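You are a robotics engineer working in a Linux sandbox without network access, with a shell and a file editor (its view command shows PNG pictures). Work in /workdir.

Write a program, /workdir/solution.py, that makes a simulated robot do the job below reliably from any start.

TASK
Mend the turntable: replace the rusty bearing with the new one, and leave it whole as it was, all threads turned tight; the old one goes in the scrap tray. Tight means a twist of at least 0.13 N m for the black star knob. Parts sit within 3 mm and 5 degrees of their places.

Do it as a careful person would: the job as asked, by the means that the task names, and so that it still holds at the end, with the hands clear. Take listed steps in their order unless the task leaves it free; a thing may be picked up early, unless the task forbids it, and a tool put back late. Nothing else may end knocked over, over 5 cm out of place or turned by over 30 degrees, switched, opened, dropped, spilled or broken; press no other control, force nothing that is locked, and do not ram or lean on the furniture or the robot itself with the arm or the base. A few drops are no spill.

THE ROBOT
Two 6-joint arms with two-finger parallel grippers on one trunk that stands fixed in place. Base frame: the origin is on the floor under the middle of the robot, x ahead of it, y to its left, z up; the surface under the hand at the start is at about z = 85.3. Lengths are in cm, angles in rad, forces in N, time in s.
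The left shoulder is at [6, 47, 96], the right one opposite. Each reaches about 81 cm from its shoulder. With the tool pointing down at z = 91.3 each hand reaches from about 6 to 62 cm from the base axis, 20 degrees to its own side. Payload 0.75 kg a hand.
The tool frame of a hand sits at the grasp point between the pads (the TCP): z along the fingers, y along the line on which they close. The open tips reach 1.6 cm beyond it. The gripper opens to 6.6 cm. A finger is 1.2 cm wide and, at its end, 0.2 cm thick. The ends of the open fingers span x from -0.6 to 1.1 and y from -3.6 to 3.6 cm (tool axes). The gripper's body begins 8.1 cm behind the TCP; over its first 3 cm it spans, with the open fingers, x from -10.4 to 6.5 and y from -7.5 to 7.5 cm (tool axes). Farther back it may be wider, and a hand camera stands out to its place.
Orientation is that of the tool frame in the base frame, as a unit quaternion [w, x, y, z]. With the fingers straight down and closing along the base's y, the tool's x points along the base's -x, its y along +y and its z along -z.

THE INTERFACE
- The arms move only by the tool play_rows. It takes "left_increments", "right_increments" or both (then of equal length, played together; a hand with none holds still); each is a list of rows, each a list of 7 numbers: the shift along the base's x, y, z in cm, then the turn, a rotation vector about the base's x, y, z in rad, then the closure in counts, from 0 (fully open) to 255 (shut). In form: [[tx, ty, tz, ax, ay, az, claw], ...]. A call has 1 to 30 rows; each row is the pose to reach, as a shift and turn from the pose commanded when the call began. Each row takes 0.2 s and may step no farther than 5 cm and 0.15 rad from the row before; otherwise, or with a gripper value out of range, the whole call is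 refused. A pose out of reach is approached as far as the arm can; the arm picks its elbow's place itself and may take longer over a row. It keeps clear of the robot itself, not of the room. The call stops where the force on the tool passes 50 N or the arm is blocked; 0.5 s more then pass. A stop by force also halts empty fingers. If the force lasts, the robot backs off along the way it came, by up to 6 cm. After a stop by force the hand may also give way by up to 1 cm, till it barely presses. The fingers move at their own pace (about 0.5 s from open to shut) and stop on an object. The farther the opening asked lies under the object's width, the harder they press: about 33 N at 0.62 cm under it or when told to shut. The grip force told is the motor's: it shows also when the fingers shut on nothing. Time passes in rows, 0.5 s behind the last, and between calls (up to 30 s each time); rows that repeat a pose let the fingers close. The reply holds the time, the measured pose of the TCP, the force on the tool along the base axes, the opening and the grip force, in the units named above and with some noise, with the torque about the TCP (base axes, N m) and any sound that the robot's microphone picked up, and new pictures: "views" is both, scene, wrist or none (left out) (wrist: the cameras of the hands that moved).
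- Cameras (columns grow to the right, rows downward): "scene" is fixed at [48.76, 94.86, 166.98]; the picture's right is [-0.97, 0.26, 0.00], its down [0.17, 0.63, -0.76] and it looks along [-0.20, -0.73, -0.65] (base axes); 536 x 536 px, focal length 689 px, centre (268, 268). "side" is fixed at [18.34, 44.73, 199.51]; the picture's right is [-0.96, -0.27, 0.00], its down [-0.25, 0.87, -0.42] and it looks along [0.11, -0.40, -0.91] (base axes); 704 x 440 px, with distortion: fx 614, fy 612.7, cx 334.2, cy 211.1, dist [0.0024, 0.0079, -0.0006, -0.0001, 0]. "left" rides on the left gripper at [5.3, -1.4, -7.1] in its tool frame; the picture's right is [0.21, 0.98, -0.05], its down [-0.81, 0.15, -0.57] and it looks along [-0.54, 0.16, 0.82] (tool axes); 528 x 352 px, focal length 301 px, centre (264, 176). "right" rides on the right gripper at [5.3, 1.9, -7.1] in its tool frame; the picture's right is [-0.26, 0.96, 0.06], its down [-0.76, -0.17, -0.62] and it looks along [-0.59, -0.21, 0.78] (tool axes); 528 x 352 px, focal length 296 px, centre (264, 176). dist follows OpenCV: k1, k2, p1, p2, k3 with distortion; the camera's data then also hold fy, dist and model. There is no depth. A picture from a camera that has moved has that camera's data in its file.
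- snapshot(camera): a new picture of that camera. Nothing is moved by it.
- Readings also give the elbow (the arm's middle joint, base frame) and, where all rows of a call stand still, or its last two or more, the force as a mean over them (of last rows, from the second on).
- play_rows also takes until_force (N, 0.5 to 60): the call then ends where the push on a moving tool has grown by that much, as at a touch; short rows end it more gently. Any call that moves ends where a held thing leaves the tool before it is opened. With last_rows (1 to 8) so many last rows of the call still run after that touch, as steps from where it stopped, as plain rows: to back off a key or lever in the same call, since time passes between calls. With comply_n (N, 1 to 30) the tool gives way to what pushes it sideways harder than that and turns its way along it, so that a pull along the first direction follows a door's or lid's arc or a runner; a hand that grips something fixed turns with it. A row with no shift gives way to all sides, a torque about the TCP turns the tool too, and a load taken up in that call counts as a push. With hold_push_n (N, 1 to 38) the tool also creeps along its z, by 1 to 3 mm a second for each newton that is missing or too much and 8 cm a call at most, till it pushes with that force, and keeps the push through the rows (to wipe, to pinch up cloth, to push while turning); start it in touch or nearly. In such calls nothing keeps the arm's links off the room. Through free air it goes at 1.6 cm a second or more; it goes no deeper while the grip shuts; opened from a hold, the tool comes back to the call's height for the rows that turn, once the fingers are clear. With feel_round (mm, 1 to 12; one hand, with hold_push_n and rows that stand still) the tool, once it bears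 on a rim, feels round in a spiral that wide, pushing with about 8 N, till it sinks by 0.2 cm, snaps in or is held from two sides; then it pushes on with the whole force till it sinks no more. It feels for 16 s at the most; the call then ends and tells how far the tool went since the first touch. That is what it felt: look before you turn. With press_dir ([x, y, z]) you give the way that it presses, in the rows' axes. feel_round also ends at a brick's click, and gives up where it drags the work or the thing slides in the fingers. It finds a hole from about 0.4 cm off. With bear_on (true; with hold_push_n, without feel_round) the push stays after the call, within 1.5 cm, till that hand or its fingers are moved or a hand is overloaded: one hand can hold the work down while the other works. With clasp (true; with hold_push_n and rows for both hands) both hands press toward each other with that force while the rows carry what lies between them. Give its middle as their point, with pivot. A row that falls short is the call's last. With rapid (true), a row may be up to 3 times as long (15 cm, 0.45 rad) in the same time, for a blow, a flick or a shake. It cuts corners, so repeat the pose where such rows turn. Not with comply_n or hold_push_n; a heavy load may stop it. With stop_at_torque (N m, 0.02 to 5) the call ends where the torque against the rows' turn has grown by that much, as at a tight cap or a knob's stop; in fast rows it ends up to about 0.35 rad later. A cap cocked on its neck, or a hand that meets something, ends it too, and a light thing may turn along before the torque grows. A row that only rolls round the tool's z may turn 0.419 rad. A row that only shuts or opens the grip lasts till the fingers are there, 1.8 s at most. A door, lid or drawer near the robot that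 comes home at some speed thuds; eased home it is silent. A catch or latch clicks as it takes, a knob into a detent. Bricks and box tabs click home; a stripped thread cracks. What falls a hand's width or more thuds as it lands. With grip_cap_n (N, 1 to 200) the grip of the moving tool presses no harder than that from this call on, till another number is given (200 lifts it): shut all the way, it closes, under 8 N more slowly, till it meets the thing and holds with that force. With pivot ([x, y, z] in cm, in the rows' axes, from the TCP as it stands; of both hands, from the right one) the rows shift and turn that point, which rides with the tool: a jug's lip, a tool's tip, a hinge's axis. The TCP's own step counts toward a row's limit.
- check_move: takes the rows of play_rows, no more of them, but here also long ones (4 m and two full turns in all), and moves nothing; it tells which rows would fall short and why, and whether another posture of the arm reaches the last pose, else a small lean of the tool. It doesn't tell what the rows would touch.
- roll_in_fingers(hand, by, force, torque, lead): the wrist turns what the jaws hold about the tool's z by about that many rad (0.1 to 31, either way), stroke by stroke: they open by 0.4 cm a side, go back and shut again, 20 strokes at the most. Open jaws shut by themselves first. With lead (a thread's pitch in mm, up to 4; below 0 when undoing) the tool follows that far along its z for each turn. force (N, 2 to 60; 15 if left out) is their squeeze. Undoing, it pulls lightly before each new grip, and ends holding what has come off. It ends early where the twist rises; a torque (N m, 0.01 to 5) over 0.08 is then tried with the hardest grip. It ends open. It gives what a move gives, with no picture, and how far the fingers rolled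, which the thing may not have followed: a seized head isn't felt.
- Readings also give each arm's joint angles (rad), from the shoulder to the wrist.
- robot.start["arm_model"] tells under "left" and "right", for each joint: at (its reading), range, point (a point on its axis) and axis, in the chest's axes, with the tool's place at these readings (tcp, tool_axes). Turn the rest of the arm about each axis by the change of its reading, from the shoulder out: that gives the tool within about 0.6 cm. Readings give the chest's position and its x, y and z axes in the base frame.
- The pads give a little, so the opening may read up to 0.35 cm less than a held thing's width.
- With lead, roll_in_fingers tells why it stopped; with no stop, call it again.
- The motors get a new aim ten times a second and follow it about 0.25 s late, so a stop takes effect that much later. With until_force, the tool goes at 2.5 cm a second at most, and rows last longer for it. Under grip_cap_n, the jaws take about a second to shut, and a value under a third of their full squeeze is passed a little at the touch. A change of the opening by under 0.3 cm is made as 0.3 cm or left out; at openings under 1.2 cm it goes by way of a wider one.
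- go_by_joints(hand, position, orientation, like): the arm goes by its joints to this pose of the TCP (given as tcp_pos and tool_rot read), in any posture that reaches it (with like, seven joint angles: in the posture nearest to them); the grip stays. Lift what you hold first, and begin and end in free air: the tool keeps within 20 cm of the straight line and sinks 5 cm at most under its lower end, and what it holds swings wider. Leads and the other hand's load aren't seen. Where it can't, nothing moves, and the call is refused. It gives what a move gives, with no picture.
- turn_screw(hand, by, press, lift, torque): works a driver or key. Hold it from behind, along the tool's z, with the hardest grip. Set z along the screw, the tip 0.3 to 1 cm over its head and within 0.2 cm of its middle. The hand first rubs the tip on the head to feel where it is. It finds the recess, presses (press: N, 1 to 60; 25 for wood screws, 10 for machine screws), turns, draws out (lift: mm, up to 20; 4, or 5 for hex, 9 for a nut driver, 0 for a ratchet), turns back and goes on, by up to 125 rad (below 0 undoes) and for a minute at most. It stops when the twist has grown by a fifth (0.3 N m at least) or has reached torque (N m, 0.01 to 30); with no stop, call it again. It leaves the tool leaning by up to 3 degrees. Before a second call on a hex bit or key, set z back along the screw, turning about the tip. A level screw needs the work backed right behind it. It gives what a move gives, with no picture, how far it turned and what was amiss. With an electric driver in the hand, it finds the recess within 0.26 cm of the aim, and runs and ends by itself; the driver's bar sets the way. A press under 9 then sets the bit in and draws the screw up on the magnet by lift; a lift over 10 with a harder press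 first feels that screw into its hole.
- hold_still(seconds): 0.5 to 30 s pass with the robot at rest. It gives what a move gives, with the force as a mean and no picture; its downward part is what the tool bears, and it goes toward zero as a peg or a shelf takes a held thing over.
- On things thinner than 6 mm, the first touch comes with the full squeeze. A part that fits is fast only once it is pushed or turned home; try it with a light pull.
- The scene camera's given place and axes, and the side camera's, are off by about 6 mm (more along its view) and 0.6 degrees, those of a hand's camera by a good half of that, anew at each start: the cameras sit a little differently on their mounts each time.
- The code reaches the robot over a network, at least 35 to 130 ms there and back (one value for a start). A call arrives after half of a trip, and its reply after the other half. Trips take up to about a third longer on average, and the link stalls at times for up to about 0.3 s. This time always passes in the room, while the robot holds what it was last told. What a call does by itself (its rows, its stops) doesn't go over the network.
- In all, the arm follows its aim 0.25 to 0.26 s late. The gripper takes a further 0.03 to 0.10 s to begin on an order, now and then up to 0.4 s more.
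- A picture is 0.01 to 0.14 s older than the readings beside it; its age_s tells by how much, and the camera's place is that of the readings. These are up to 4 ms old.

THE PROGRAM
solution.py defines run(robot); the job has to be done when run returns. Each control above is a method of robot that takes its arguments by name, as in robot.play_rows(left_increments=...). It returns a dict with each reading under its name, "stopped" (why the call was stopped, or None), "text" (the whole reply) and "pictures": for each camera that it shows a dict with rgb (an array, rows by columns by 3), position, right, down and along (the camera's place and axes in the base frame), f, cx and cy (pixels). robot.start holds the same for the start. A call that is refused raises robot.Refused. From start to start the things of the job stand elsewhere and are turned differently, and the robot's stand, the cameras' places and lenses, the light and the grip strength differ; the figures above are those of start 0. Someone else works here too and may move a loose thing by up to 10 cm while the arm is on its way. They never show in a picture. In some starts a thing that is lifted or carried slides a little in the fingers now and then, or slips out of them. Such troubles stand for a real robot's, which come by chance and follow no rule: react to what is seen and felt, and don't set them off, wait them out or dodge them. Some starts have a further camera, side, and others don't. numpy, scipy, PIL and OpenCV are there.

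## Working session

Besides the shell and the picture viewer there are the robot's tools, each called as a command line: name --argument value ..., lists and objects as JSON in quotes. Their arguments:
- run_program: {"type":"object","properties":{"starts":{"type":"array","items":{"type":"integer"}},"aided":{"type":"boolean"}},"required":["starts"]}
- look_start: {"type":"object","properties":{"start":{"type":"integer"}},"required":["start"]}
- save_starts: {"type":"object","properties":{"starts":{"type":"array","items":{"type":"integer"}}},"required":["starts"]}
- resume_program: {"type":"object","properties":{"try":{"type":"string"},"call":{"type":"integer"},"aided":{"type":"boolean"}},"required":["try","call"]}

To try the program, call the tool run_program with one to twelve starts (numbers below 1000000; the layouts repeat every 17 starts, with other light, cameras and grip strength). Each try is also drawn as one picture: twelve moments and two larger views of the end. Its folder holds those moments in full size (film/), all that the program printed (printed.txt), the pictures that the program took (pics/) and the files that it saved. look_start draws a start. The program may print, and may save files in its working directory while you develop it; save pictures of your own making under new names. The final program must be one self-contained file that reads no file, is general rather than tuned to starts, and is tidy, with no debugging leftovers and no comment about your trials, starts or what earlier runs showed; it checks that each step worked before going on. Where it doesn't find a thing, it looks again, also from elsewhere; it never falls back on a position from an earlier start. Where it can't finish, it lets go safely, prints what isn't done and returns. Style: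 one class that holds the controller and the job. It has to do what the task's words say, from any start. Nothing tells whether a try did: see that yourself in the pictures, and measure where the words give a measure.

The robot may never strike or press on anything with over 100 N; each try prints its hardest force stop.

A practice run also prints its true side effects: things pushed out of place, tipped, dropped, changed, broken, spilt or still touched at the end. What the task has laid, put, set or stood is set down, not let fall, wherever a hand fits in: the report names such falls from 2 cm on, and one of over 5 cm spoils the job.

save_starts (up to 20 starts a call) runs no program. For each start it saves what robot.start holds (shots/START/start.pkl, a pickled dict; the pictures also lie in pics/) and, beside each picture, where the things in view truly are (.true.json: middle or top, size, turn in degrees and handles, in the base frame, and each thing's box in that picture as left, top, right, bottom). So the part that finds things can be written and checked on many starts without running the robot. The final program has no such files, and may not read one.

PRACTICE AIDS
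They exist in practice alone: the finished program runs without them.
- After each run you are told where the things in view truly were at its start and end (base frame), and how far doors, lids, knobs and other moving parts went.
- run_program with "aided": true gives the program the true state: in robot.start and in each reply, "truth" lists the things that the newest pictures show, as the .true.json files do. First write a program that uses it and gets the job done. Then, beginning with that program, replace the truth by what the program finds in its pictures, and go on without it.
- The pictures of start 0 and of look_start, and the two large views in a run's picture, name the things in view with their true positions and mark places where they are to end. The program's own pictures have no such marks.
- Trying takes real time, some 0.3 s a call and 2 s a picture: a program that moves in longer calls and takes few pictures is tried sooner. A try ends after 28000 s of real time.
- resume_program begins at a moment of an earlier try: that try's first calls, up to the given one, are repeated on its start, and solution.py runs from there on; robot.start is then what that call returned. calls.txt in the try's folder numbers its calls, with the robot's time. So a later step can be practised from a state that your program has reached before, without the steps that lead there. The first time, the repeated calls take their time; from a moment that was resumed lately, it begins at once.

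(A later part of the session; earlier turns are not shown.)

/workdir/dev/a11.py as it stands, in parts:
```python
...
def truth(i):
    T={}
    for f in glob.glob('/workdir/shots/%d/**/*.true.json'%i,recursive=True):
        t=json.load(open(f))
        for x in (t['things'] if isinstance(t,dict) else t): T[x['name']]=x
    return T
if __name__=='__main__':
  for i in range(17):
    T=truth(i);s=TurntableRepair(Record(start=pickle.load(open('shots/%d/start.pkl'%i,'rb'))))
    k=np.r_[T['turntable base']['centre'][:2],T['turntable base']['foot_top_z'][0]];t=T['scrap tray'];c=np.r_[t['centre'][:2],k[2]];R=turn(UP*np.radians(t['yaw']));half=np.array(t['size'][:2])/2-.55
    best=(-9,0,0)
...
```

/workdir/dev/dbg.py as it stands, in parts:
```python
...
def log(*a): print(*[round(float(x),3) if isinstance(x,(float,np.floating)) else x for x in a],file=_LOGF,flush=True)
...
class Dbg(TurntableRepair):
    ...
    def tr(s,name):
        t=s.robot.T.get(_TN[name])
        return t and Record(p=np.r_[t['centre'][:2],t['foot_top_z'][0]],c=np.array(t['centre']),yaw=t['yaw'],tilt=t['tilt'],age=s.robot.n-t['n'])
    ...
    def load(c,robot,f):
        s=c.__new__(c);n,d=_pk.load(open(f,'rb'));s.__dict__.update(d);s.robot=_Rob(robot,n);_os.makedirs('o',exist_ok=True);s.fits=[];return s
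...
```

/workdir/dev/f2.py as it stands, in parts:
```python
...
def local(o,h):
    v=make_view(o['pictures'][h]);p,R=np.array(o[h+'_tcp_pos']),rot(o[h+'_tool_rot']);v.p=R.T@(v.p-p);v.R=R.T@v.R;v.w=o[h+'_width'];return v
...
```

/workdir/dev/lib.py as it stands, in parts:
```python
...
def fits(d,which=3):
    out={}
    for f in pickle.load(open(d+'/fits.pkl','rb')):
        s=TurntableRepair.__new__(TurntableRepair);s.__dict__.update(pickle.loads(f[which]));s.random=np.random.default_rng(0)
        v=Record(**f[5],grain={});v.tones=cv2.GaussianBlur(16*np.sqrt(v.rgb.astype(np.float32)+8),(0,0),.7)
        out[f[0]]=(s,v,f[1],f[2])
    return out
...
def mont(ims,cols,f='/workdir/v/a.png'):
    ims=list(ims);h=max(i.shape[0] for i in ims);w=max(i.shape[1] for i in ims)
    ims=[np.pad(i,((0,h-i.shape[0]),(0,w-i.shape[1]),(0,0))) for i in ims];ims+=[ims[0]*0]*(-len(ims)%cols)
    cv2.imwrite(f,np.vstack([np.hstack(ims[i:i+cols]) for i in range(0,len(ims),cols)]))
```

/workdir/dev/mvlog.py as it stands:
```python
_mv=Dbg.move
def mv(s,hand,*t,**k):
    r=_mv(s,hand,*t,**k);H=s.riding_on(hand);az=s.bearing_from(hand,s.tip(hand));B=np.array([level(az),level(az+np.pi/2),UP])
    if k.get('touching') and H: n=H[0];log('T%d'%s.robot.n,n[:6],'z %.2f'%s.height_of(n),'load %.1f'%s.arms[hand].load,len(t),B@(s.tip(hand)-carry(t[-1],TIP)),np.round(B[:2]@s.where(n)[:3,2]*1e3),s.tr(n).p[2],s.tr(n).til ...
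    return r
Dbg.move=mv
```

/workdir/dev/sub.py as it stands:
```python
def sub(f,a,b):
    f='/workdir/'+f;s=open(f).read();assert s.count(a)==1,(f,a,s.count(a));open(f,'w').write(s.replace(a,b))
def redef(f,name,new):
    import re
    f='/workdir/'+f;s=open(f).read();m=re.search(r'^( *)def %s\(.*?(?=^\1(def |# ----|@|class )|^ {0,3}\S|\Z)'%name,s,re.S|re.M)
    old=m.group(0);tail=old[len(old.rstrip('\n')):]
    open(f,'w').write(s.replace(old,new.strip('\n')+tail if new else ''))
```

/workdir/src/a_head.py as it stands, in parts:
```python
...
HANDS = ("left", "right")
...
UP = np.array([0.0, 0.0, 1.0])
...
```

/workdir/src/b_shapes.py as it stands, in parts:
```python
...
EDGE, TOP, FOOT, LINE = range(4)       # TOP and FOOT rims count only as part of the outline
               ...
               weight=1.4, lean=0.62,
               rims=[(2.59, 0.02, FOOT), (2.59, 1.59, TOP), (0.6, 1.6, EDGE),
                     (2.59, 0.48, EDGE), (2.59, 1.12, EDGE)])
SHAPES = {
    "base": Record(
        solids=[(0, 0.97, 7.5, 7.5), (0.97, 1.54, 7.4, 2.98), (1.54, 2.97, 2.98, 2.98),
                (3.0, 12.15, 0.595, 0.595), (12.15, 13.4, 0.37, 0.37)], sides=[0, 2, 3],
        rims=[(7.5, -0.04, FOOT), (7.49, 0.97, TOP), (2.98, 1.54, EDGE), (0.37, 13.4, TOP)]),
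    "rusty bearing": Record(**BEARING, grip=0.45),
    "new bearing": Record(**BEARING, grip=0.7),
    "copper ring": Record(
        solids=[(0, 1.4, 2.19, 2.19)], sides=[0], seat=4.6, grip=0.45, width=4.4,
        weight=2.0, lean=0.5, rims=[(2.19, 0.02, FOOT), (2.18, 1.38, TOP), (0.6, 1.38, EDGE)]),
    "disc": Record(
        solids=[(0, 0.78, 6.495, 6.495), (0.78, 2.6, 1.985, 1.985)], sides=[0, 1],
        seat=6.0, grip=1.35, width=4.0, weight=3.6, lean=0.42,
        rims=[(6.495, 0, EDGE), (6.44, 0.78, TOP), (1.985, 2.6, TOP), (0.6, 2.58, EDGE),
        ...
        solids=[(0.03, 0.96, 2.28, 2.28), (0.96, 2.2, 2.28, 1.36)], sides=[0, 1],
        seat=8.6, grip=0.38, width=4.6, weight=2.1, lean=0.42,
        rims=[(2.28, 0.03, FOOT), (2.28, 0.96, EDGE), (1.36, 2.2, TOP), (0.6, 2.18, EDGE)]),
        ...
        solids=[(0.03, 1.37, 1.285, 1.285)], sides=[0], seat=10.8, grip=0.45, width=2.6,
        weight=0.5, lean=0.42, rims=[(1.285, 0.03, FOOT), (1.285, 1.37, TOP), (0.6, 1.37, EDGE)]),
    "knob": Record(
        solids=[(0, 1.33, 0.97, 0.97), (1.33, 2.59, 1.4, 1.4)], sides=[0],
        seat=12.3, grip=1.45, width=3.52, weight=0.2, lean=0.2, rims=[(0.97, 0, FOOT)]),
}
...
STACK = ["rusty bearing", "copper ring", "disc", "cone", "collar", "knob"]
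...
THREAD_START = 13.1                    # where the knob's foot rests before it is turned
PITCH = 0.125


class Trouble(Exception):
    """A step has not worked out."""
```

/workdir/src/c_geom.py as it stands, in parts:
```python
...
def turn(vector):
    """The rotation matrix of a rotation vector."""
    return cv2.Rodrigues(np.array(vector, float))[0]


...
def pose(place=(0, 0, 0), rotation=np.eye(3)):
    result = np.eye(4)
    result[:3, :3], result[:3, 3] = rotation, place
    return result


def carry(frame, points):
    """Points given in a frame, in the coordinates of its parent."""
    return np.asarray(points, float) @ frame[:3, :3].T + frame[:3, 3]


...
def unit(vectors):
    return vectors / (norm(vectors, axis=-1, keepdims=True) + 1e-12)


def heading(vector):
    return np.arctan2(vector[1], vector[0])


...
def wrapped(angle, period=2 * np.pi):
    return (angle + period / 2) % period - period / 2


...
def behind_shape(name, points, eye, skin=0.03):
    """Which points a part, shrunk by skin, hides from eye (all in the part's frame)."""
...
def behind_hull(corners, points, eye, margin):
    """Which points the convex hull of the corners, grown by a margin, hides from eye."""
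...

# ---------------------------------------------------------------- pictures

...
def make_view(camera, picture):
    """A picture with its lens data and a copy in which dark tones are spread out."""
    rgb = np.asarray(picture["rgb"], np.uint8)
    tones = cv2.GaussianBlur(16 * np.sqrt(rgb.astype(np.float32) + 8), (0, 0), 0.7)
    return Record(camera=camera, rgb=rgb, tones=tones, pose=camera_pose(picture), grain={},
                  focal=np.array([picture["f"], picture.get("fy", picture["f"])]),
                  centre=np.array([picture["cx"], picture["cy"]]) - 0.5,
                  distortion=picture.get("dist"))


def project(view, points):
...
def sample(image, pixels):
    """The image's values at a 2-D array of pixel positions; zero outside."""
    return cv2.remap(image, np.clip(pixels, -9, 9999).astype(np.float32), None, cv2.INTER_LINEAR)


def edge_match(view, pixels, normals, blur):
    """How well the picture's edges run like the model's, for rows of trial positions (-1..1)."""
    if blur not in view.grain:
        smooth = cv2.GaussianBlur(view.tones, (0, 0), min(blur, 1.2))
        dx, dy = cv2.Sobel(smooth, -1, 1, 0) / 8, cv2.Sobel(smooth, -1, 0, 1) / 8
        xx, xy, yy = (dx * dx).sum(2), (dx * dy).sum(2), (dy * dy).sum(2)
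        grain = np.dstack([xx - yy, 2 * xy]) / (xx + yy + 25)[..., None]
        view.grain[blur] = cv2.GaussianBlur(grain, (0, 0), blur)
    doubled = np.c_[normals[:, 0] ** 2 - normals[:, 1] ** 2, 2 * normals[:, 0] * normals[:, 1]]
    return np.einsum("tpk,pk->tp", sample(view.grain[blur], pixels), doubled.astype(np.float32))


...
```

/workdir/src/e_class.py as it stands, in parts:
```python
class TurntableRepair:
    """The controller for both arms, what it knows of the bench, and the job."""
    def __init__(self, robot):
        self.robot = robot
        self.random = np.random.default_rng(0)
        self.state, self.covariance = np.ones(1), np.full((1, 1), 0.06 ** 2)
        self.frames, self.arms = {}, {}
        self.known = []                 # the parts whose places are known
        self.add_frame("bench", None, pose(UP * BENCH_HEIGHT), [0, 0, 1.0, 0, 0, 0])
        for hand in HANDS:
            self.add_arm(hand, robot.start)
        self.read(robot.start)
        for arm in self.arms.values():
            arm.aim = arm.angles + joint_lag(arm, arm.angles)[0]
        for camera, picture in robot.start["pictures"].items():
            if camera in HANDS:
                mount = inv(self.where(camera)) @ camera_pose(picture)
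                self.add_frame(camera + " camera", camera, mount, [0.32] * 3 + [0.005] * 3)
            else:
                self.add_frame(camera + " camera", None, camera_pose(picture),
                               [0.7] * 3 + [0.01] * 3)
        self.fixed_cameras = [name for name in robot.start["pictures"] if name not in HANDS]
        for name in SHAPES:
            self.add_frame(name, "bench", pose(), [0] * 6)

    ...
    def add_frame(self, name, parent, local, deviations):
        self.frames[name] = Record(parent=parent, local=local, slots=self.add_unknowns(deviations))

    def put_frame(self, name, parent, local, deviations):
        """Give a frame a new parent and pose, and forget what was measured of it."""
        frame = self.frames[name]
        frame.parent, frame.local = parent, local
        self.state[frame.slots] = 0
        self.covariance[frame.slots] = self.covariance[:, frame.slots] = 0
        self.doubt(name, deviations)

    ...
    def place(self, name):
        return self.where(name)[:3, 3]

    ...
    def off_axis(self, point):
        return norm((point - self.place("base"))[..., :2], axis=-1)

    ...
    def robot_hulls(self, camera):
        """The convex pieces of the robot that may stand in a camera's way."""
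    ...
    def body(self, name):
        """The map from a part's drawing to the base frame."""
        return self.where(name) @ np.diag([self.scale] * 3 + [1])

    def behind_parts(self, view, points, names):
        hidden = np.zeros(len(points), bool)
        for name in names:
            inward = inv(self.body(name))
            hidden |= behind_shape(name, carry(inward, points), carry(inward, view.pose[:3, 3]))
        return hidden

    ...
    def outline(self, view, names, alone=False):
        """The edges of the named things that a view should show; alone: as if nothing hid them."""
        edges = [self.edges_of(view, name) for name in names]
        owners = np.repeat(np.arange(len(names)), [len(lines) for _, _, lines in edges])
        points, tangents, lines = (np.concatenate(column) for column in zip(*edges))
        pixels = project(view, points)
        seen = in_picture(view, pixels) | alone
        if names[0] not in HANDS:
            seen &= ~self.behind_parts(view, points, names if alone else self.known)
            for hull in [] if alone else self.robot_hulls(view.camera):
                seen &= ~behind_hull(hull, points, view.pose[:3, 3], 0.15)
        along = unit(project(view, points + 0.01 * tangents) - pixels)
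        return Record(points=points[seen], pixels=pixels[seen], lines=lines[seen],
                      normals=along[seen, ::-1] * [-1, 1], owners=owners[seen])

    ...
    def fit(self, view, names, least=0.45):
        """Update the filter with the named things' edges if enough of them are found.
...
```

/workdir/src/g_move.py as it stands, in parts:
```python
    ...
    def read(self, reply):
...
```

View /workdir/v/a.png

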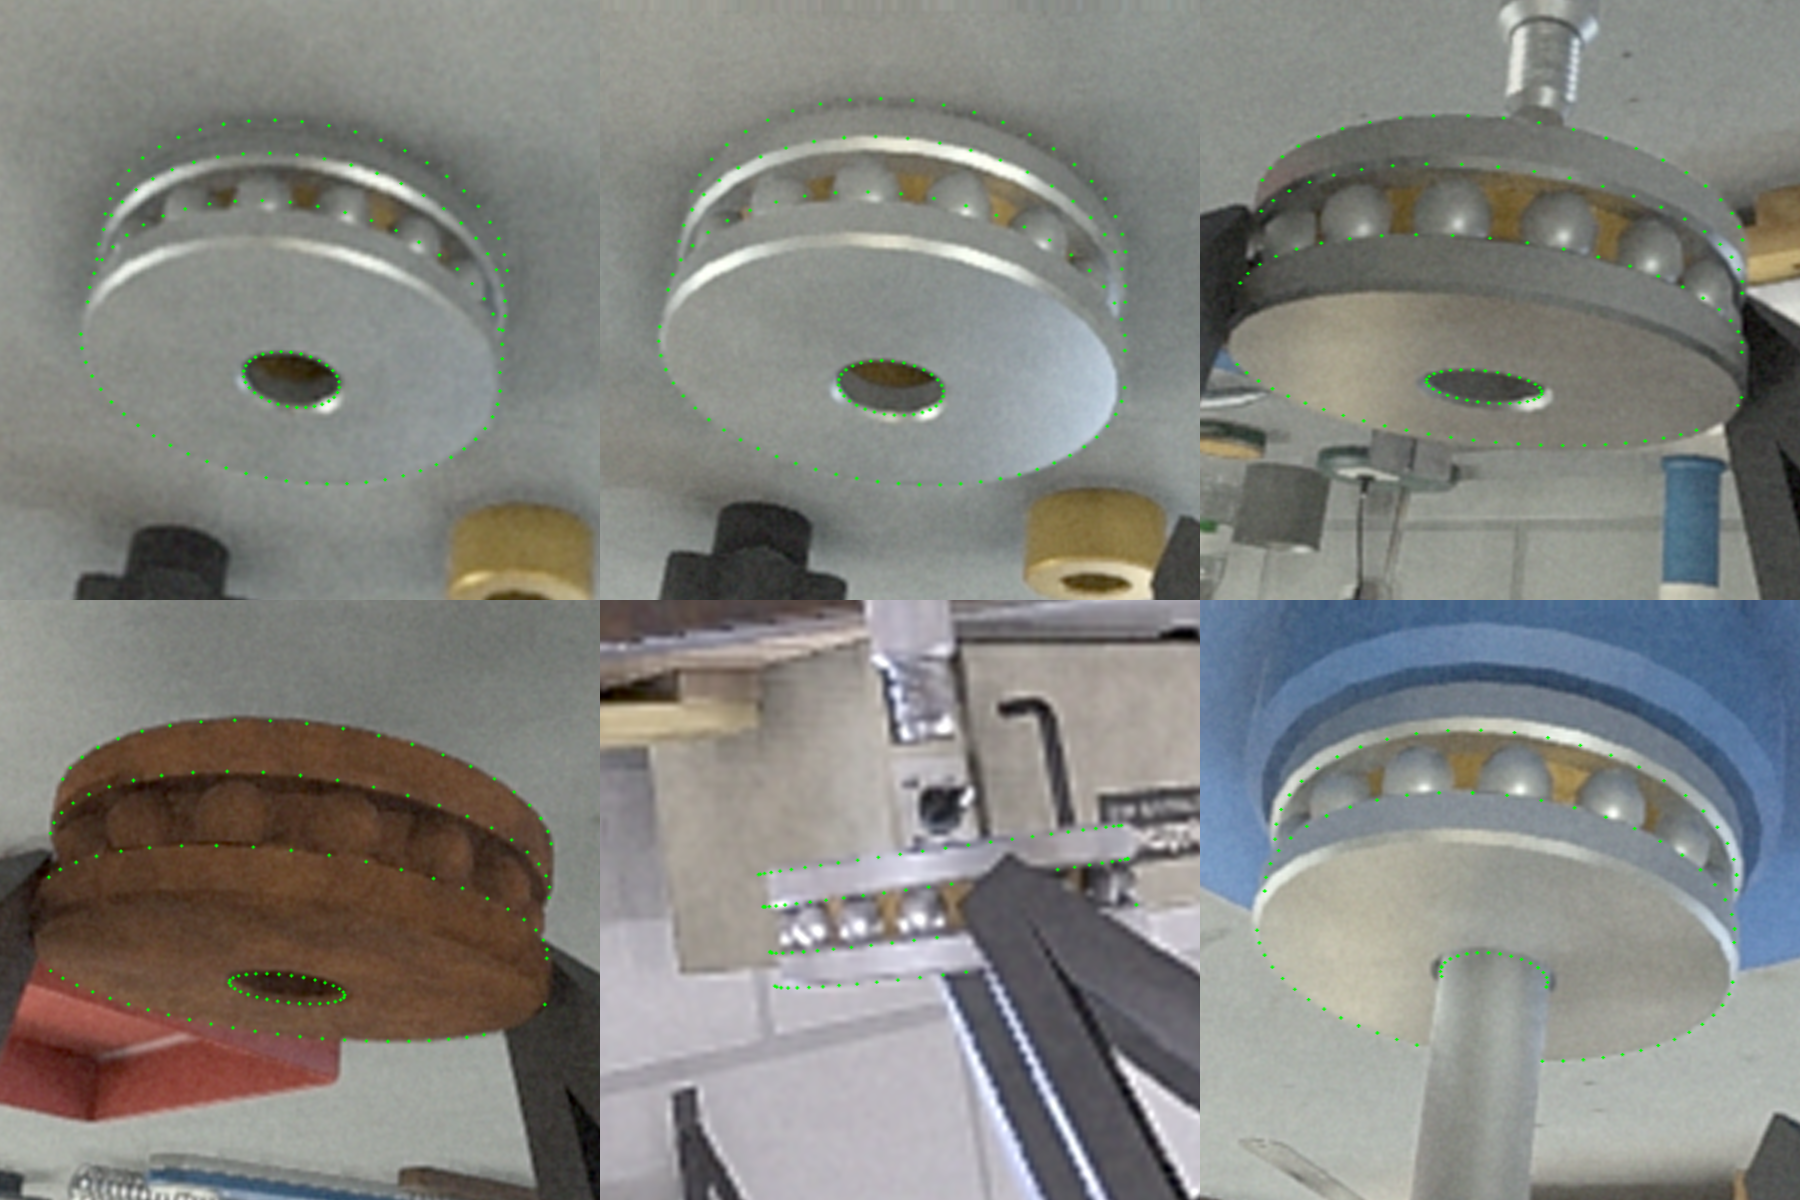

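```bash
cd /workdir && python3 - <<'E'
exec(open('dev/sub.py').read())
sub('src/b_shapes.py','(2.59, 1.59, TOP)','(2.58, 1.57, EDGE)')
sub('src/b_shapes.py','''sides=[0, 2, 3],
''','''sides=[0, 2, 3],
        colour="blue",
''')
sub('src/b_shapes.py','grip=0.45)','grip=0.45, colour="warm")')
sub('src/b_shapes.py','grip=0.7)','grip=0.7, colour="grey")')
for w,c in (('2.0, lean=0.5,','warm'),('3.6, lean=0.42,','grey'),('2.1, lean=0.42,','grey'),('0.5, lean=0.42,','warm'),('0.2, lean=0.2,','dark')): sub('src/b_shapes.py','weight='+w,'weight='+w+' colour="%s",'%c)
sub('src/b_shapes.py','PITCH = 0.125\n','''PITCH = 0.125
TRAY = Record(half=np.array([6.2, 4.8]), height=2.7, floor=0.35)

CELL = 0.25                            # the side of a cell in the bench's maps
GRID = np.stack(np.mgrid[15:75:CELL, -50:75:CELL, :1], -1)[:, :, 0]
''')
redef('src/e_class.py','behind_parts','''
    def behind_parts(self, view, points, names, owners=""):
        """Which points the parts hide; a point may lie a little inside parts other than its own."""
        eye, hidden = view.pose[:3, 3], np.zeros(len(points), bool)
        for name in names:
            inward = inv(self.body(name))
            starts = points + 0.4 * unit(eye - points) * np.reshape(owners != name, (-1, 1))
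            hidden |= behind_shape(name, carry(inward, starts), carry(inward, eye))
        return hidden
''')
sub('src/e_class.py','names if alone else self.known)','''names if alone else self.known,
                                       np.array(names)[owners])''')
sub('src/c_geom.py','''def edge_match(''','''def colour_mask(view, colour):
    """The pixels of a colour, judged against the picture's own cast."""
    logs = np.log(cv2.GaussianBlur(view.rgb.astype(np.float32) + 8, (0, 0), 1.0))
    tints = logs - logs[..., 1:2]
    red, _, blue = np.moveaxis(tints - np.clip(np.median(tints, (0, 1)), -0.2, 0.2), -1, 0)
    masks = {"blue": blue - red > 0.4, "warm": red - blue > 0.35, "red": red > 0.45,
             "grey": np.abs(red - blue) < 0.3,
             "dark": logs[..., 1] < np.percentile(logs[..., 1], 75) - 0.55}
    return masks[colour].astype(np.float32)


def on_bench(view, image, height):
    """A map of what an image shows at the bench's cells, taken at a height."""
    return sample(image, project(view, GRID + height * UP))


def room_in(mask):
    """Each cell's distance from the nearest cell outside the mask."""
    return cv2.distanceTransform(np.pad(mask, 1).astype(np.uint8), cv2.DIST_L2, 5)[1:-1, 1:-1] * CELL


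def outside_tray(tray, points):
    """How far points lie outside the tray's walls, seen from above; below zero inside."""
    return (np.abs(carry(inv(tray), points)[..., :2]) - TRAY.half).max(-1)


def edge_match(''')
sub('src/c_geom.py','grain={},','grain={},\n                  clear=None,')
sub('src/e_class.py','''        self.add_frame("bench", None''','''        self.tray = None
        self.free = np.zeros(GRID.shape[:2], bool)      # cells that were seen to be bare bench
        self.add_frame("bench", None''')
E
cat > src/h_search.py <<'E'
    # ------------------------------------------------------------ searching the bench

    def clear_pixels(self, view):
        """Where a view's rays reach the bench steeply, past the robot and the known parts."""
        if view.clear is None:
            rows, columns = view.rgb.shape[:2]
            pixels = np.stack(np.meshgrid(np.arange(1.5, columns, 4), np.arange(1.5, rows, 4)), -1)
            flat = (pixels.reshape(-1, 2) - view.centre) / view.focal
            rays, eye = unit(np.c_[flat, np.ones(len(flat))]) @ view.pose[:3, :3].T, view.pose[:3, 3]
            points = eye + rays * (self.place("bench") - eye)[2] / np.minimum(rays[:, 2:], -0.1)
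            hidden = (rays[:, 2] > -0.35) | self.behind_parts(view, points, self.known)
            for hull in self.robot_hulls(view.camera):
                hidden |= behind_hull(hull, points, eye, 0.2)
            clear = (~hidden).reshape(pixels.shape[:2]).astype(np.float32)
            view.clear = cv2.resize(clear, (columns, rows))
        return view.clear

    def likely_places(self, names, views):
        """The three places on the bench where a part, or a stack of parts, fits the views best."""
        scores, weights = np.zeros(GRID.shape[:2]), np.full(GRID.shape[:2], 0.5)
        side = int(5 / CELL)
        for view in views:
            clear, coloured = self.clear_pixels(view), colour_mask(view, SHAPES[names[0]].colour)
            in_view = on_bench(view, clear * coloured, self.place("bench")[2])
            blur = 3.0 if view.camera in HANDS or len(names) > 1 else 1.0
            for row, column in np.ndindex(len(GRID) // side, len(GRID[0]) // side):
                tile = np.s_[row * side:(row + 1) * side, column * side:(column + 1) * side]
                if not in_view[max(row - 1, 0) * side:(row + 2) * side,
                               max(column - 1, 0) * side:(column + 2) * side].any():
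                    continue
                cells = GRID[tile].reshape(-1, 1, 3)
                self.frames[names[0]].local[:2, 3] = cells.mean((0, 1))[:2]
                outline = self.outline(view, names, alone=True)
                some = np.s_[::len(outline.points) // 80 + 1]
                pixels = project(view, outline.points[some] + cells - cells.mean(0))
                seen = sample(clear, pixels)
                match = (edge_match(view, pixels, outline.normals[some], blur) * seen).mean(1)
                own = pixels[:, outline.owners[some] == 0]
                tint = sample(coloured, 0.8 * own + 0.2 * own.mean(1, keepdims=True)).mean(1)
                scores[tile] += (match * np.minimum(tint / 0.35, 1)).reshape(side, side)
                weights[tile] += seen.mean(1).reshape(side, side)
        scores, places = scores / weights, []
        for _ in range(3):
            best = np.unravel_index(scores.argmax(), scores.shape)
            if scores[best] > 0.02:
                places.append(np.r_[GRID[best][:2], scores[best]])
            scores[norm(GRID - GRID[best], axis=2) < 3] = 0
        return places

    def spot_tray(self, views):
        """Lay the tray's rectangle on what the views show red. Returns whether it fits."""
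        height = self.place("bench")[2] + 0.7 * TRAY.height
        red, seen = 0, 0
        for view in views:
            clear = self.clear_pixels(view) * (3 if view.camera in HANDS else 1)
            red = red + on_bench(view, clear * colour_mask(view, "red"), height)
            seen = seen + on_bench(view, clear, height)
        evidence = (2 * red - seen) / np.maximum(seen, 1)
        patch, best = GRID[:81, :81] - GRID[40, 40], 0.0
        for angle in np.radians(np.arange(0, 180, 4)):
            outside = outside_tray(pose(rotation=turn(UP * angle)), patch)
            inside, border = outside < 0, np.abs(outside - 1.25) < 0.75
            score = cv2.filter2D(evidence, -1, inside / inside.sum() - border / border.sum()) / 2
            if score.max() > best:
                cell = np.unravel_index(score.argmax(), score.shape)
                best, tray = score.max(), pose(GRID[cell], turn(UP * angle))
        if best > 0.5:
            self.tray = tray
        return best

    def map_bare_bench(self, view):
        """Note the plain stretch of bench that a view shows joined to what is known to be bench."""
        height = self.place("bench")[2]
        tones = on_bench(view, cv2.GaussianBlur(view.tones, (0, 0), 0.8), height)
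        tones = cv2.medianBlur(cv2.medianBlur(tones, 5), 5)
        change = norm(np.dstack([cv2.Sobel(tones, -1, 1, 0), cv2.Sobel(tones, -1, 0, 1)]), axis=2) / 8
        plain = (change < 2.2) & (on_bench(view, self.clear_pixels(view), height) > 0.99)
        _, patches = cv2.connectedComponents((room_in(plain) > 1.5).astype(np.uint8))
        votes = np.bincount(patches[self.free | (self.off_axis(GRID) < 13)], minlength=2)[1:]
        if votes.max() > 100:
            self.free |= room_in(patches != votes.argmax() + 1) * plain < 1.6 * plain

E
cat > dev/t1.py <<'E'
exec(open('/workdir/dev/a11.py').read().split("if __name__")[0])
ims=[]
for i in range(20):
  T=truth(i);st=pickle.load(open('shots/%d/start.pkl'%i,'rb'))
  for cams in (['scene'],['scene','side'])[:int(sys.argv[1])]:
    s=TurntableRepair(Record(start=st));t0=time.time()
    for n in STACK: s.put_frame(n,'base',pose(UP*SHAPES[n].seat),[.01,.01,0,0,0,0])
    R=['base']+STACK[:-1];V=[make_view(c,st['pictures'][c]) for c in cams]
    P=s.likely_places(R,V);t1=time.time()
    s.put_frame('base','bench',pose(P[0]*[1,1,0]),[1.5,1.5,0,0,0,0]);s.known=['base']+STACK
    f=[s.fit(v,R) for v in V];e=s.place('base')[:2]-T['turntable base']['centre'][:2]
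    for v in V: v.clear=None
    t2=time.time();N=s.likely_places(['new bearing'],V);t3=time.time();b=s.spot_tray(V);tr=T['scrap']
    for v in V: s.map_bare_bench(v)
    print(i,np.array(P)[:2,2],np.array(f),e,'| nb',np.array(N)[:,2],np.round([norm(n[:2]-e-T['new bearing']['centre'][:2]) for n in N]),'| tray %.2f'%b,s.tray[:2,3]-e-tr['top'][:2],round(np.degrees(wrapped(heading(s.tray[:3,0])-np.radians(tr['yaw']),np.pi))),'%.1f %.1f %.1f'%(t1-t0,t3-t2,time.time()-t3))
    if len(cams)==1:
        im=on_bench(V[0],V[0].rgb[...,::-1].copy(),s.place('bench')[2]);im[s.free]=im[s.free]*[.6,1,.6];ims.append(cv2.resize(im,None,fx=.9,fy=.9))
mont(ims,4)
E
python3 dev/t1.py 1
```

```text
0 [0.19 0.1 ] [0.91] [0.29 1.68] | nb [0.39 0.28 0.27] [ 0. 66. 23.] | tray 0.64 [0.26 0.82] 3 0.6 1.1 0.3
1 [0.18 0.08] [0.89] [ 1.05 -1.65] | nb [0.3  0.24 0.24] [ 2.  7. 49.] | tray 0.95 [-0.1   0.15] 0 0.4 1.1 0.3
2 [0.17 0.06] [0.9] [0.49 0.85] | nb [0.35 0.25 0.24] [ 0. 57. 62.] | tray 0.81 [0.21 0.9 ] 1 0.6 1.1 0.3
3 [0.19 0.09] [0.91] [ 1.41 -1.51] | nb [0.37 0.25 0.24] [ 0. 29. 51.] | tray 0.99 [0.34 0.41] 1 0.5 1.1 0.3
4 [0.18 0.11] [0.89] [0.52 0.07] | nb [0.35 0.25 0.21] [ 0. 83. 37.] | tray 0.82 [0.33 0.03] 3 0.7 1.0 0.4
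5 [0.22 0.08] [0.96] [ 0.67 -0.83] | nb [0.26 0.23 0.21] [ 0. 52. 50.] | tray 0.97 [0.13 0.28] -2 0.6 1.1 0.3
6 [0.23 0.11] [0.93] [0.74 1.12] | nb [0.31 0.25 0.24] [ 0. 73. 42.] | tray 0.73 [0.16 0.98] -1 0.6 0.9 0.3
7 [0.23 0.08] [0.95] [0.17 0.55] | nb [0.34 0.25 0.2 ] [ 0. 39. 80.] | tray 0.83 [0.33 0.85] -2 0.4 0.8 0.3
8 [0.19 0.1 ] [0.95] [-0.58 -1.44] | nb [0.36 0.21 0.21] [ 0. 23. 40.] | tray 0.96 [ 0.28 -0.06] 0 0.3 1.0 0.3
9 [0.26 0.11] [0.95] [ 0.18 -1.03] | nb [0.25 0.24 0.21] [ 0. 68. 56.] | tray 0.99 [0.42 0.33] 3 0.5 1.0 0.3
10 [0.22 0.12] [0.93] [-0.04 -0.44] | nb [0.34 0.22 0.22] [ 0. 48. 22.] | tray 0.99 [0.29 0.09] 1 0.4 0.9 0.3
11 [0.2 0.1] [0.92] [ 0.39 -0.84] | nb [0.32 0.26 0.25] [ 0. 54. 29.] | tray 1.00 [0.11 0.29] -1 0.5 1.1 0.3
12 [0.18 0.09] [0.89] [-0.36  0.32] | nb [0.33 0.25 0.23] [ 0. 49. 23.] | tray 0.94 [ 0.51 -0.42] -1 0.6 1.0 0.3
13 [0.19 0.09] [0.89] [ 1.78 -1.06] | nb [0.32 0.22 0.2 ] [ 1. 27. 45.] | tray 0.92 [0.67 0.56] -2 0.4 1.1 0.3Traceback (most recent call last):
  File "/workdir/dev/t1.py", line 15, in <module>
    print(i,np.array(P)[:2,2],np.array(f),e,'| nb',np.array(N)[:,2],np.round([norm(n[:2]-e-T['new bearing']['centre'][:2]) for n in N]),'| tray %.2f'%b,s.tray[:2,3]-e-tr['top'][:2],round(np.degrees(wrapped(heading(s.tray[:3,0])-np.radians(tr['yaw']),np.pi))),'%.1f %.1f %.1f'%(t1-t0,t3-t2,time.time()-t3))
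                                                                                                                                                        ~~~~~~^^^^^^
TypeError: 'NoneType' object is not subscriptable
```

View /workdir/v/a.png

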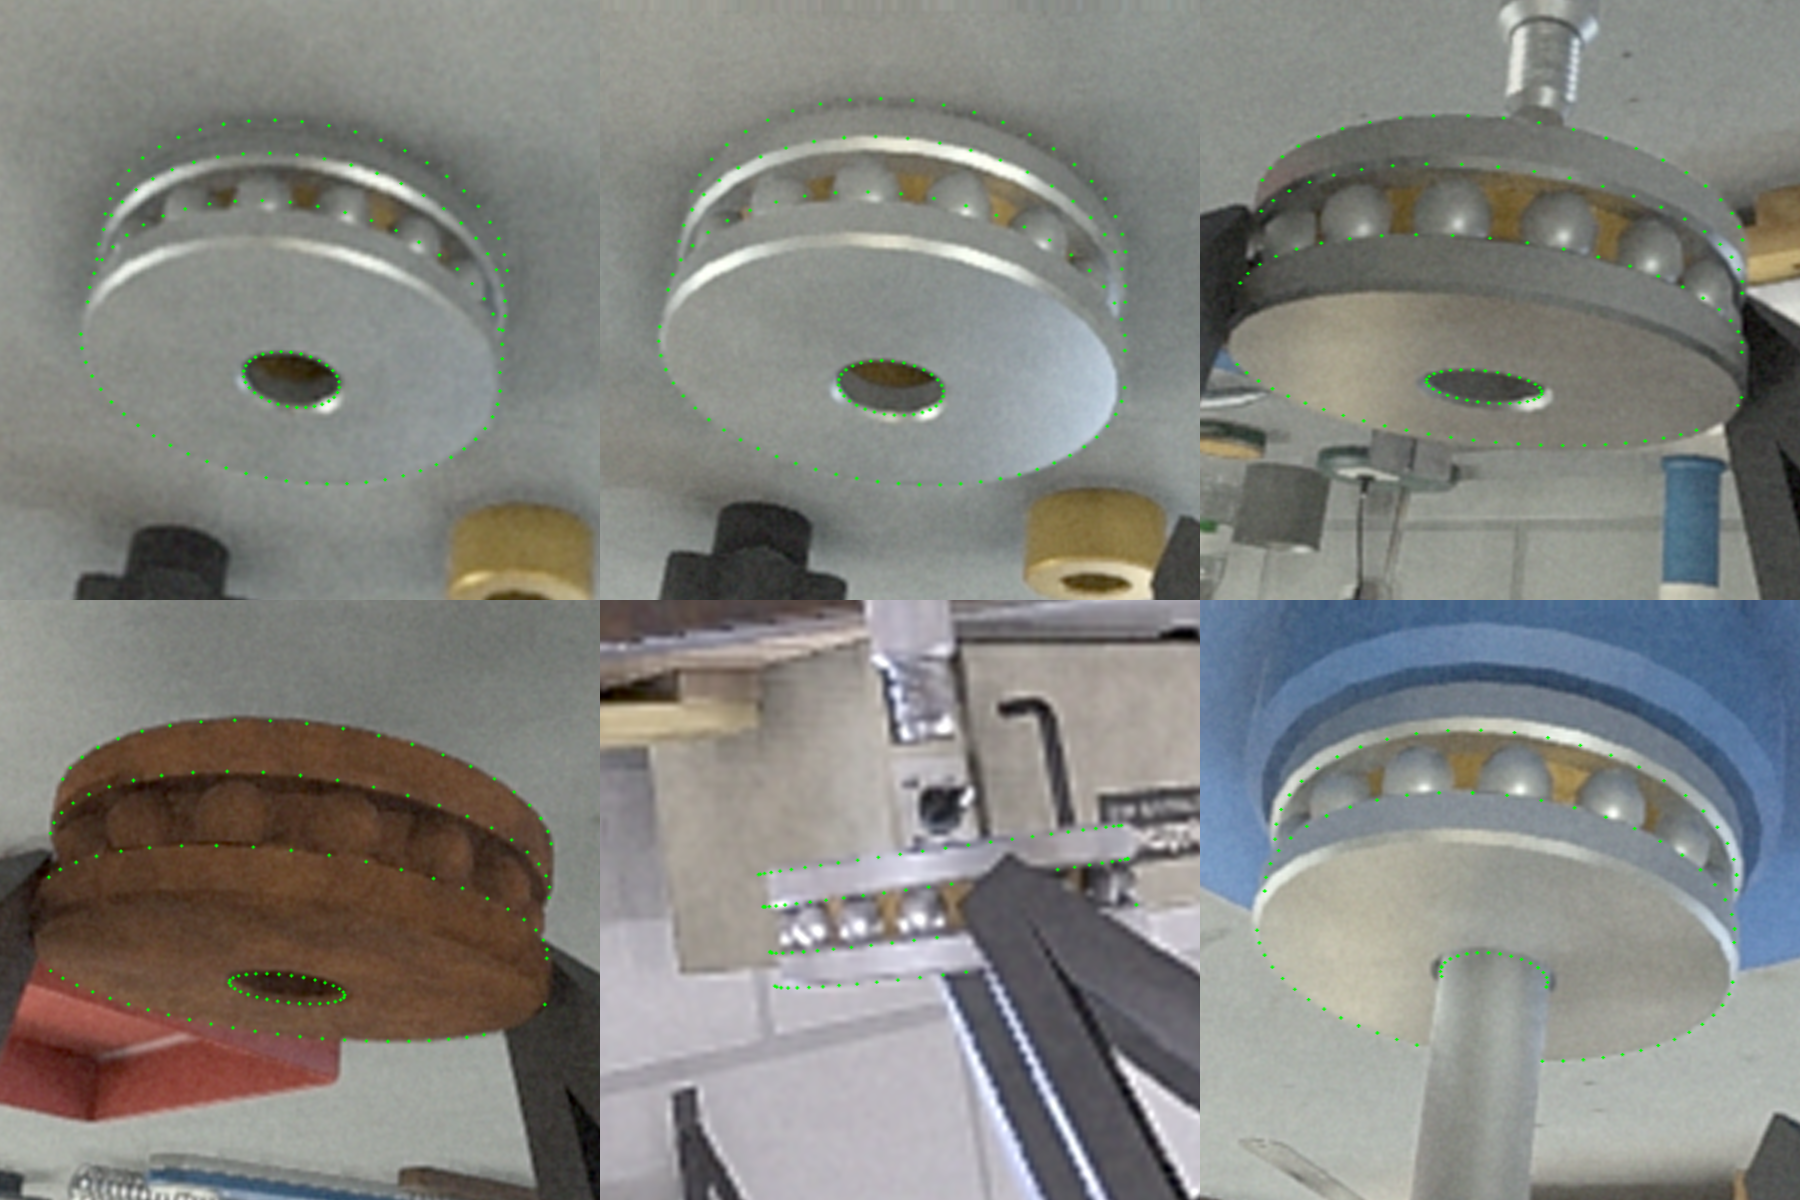

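```bash
cd /workdir && rm v/a.png && sed -i "s/tr=T\['scrap'\]/tr=T['scrap'];s.tray=pose() if s.tray is None else s.tray/" dev/t1.py && python3 dev/t1.py 1 | tail -6
```

```text
14 [0.22 0.11] [0.89] [-0.82 -0.65] | nb [0.26 0.25 0.25] [ 0. 24. 63.] | tray 0.46 [-43.78   9.85] -74 0.4 1.0 0.3
15 [0.22 0.08] [0.96] [-0.18 -0.82] | nb [0.33 0.21 0.2 ] [ 0. 18. 31.] | tray 0.78 [-0.27 -0.58] 2 0.4 0.9 0.3
16 [0.24 0.1 ] [0.95] [0.76 0.42] | nb [0.38 0.22 0.22] [ 0. 24. 53.] | tray 0.85 [-0.21 -0.32] -4 0.4 0.9 0.3
17 [0.2 0.1] [0.87] [-1.04 -0.28] | nb [0.29 0.27 0.24] [ 2. 68. 51.] | tray 0.94 [0.34 0.03] -1 0.5 1.0 0.3
18 [0.17 0.09] [0.88] [0.74 0.63] | nb [0.32 0.23 0.22] [ 0. 41. 38.] | tray 0.90 [0.21 0.62] 0 0.4 0.7 0.3
19 [0.16 0.1 ] [0.88] [1.17 0.1 ] | nb [0.22 0.22 0.2 ] [ 0. 58. 52.] | tray 0.93 [-0.22 -0.1 ] 1 0.3 1.0 0.3
```

View /workdir/v/a.png

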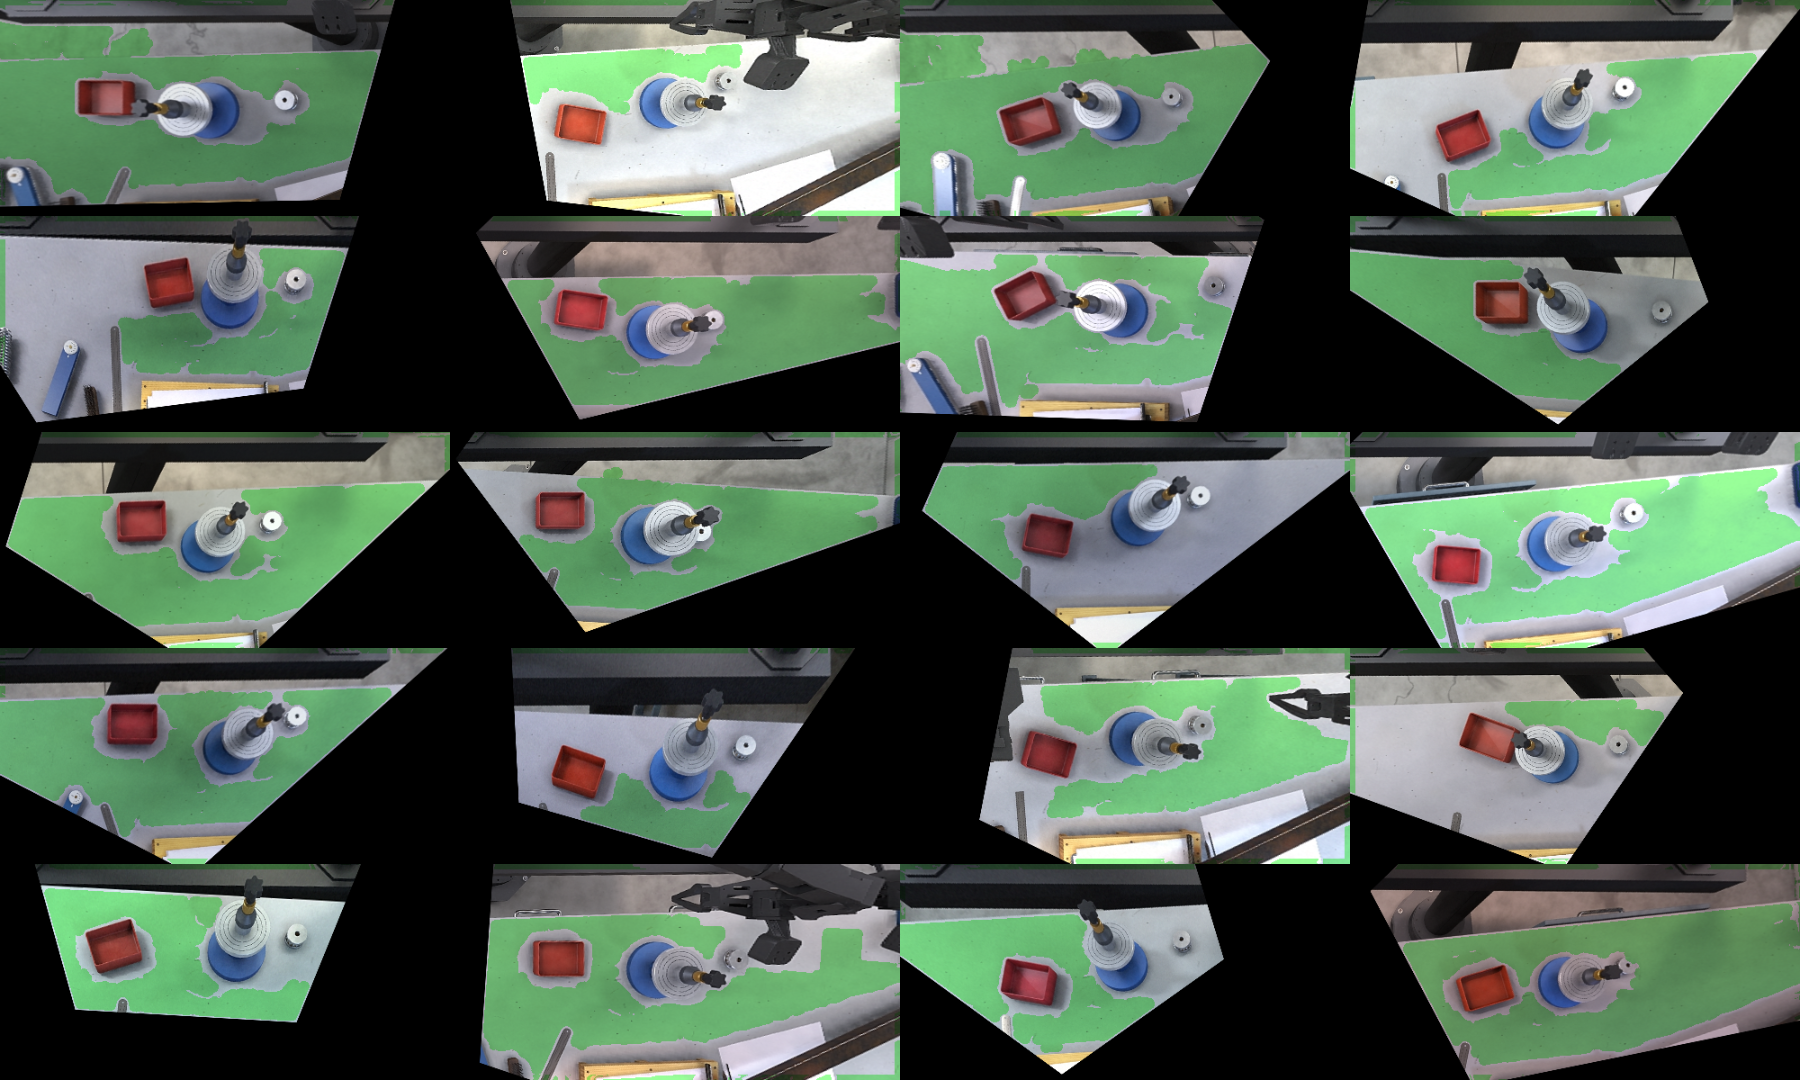

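```bash
cd /workdir
python3 - <<'E'
exec(open('dev/a11.py').read().split("if __name__")[0])
for i in range(20):
    T=truth(i);st=pickle.load(open('shots/%d/start.pkl'%i,'rb'))
    print(i,np.round(st['left_tcp_pos']),np.round(st['right_tcp_pos']),T['turntable base']['centre'][:2],T['scrap']['top'][:2],T['scrap']['yaw'],np.round(st['left_tool_rot'],1))
E
```

```text
0 [ 25.  66. 113.] [ 28.  -8. 113.] [45.3, 7.0] [41.7, -21.0] -91.0 [-0.  0.  1. -0.]
1 [ 30.  19. 112.] [ 28.  -5. 112.] [42.5, 11.1] [48.3, -13.5] -100.0 [-0.  0.  1.  0.]
2 [ 30.  75. 110.] [ 28.  -8. 111.] [46.7, 9.0] [48.8, -13.5] -73.0 [-0. -0.  1. -0.]
3 [ 26.  12. 112.] [ 27.  -9. 112.] [47.2, 8.6] [52.0, -17.9] -69.0 [-0.  0.  1.  0.]
4 [ 28.  22. 113.] [ 30. -47. 116.] [37.8, 13.5] [34.4, -3.1] -79.0 [-0.  0.  1.  0.]
5 [ 26.  13. 112.] [ 28.  -8. 112.] [46.6, 7.1] [40.7, -14.2] -98.0 [-0.  0.  1.  0.]
6 [ 30.  19. 112.] [ 28.  -5. 112.] [40.5, 10.3] [36.6, -15.1] -63.0 [-0.  0.  1.  0.]
7 [ 29.  21. 113.] [ 28.  -5. 112.] [45.4, 13.5] [40.0, -7.4] -90.0 [-0.  0.  1.  0.]
8 [ 31.  18. 112.] [ 27.  -9. 112.] [47.3, 8.8] [41.3, -10.0] -88.0 [-0.  0.  1.  0.]
9 [ 27.  11. 113.] [ 27. -10. 113.] [43.7, 6.1] [36.9, -19.8] -91.0 [-0.  0.  1.  0.]
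10 [ 34.  31. 113.] [ 30. -47. 116.] [39.1, 16.4] [44.5, -9.4] -101.0 [-0.  0.  1.  0.]
11 [ 27.  11. 112.] [ 27.  -9. 112.] [45.7, 7.5] [51.5, -20.7] -95.0 [-0.  0.  1.  0.]
12 [ 32.  27. 113.] [ 30. -47. 116.] [43.2, 13.2] [37.1, -13.9] -91.0 [-0.  0.  1.  0.]
13 [ 29.  21. 114.] [ 28.  -8. 114.] [47.9, 14.1] [48.8, -14.0] -110.0 [-0.  0.  1.  0.]
14 [ 27.  22. 113.] [ 30. -47. 116.] [40.8, 16.0] [44.6, -9.2] -106.0 [-0.  0.  1.  0.]
15 [ 31.  18. 113.] [ 27.  -9. 113.] [45.5, 7.1] [40.7, -9.1] -110.0 [-0.  0.  1.  0.]
16 [ 28.  21. 114.] [ 28.  -6. 114.] [38.9, 15.0] [38.7, -18.1] -72.0 [-0.  0.  1.  0.]
17 [ 26.  13. 113.] [ 27. -11. 114.] [45.3, 7.0] [41.7, -21.0] -91.0 [-0.  0.  1.  0.]
18 [ 29.  20. 112.] [ 27.  -9. 114.] [42.5, 11.1] [48.3, -13.5] -100.0 [-0.  0.  1.  0.]
19 [ 30.  19. 113.] [ 27. -11. 111.] [46.7, 9.0] [48.8, -13.5] -73.0 [-0.  0.  1.  0.]
```

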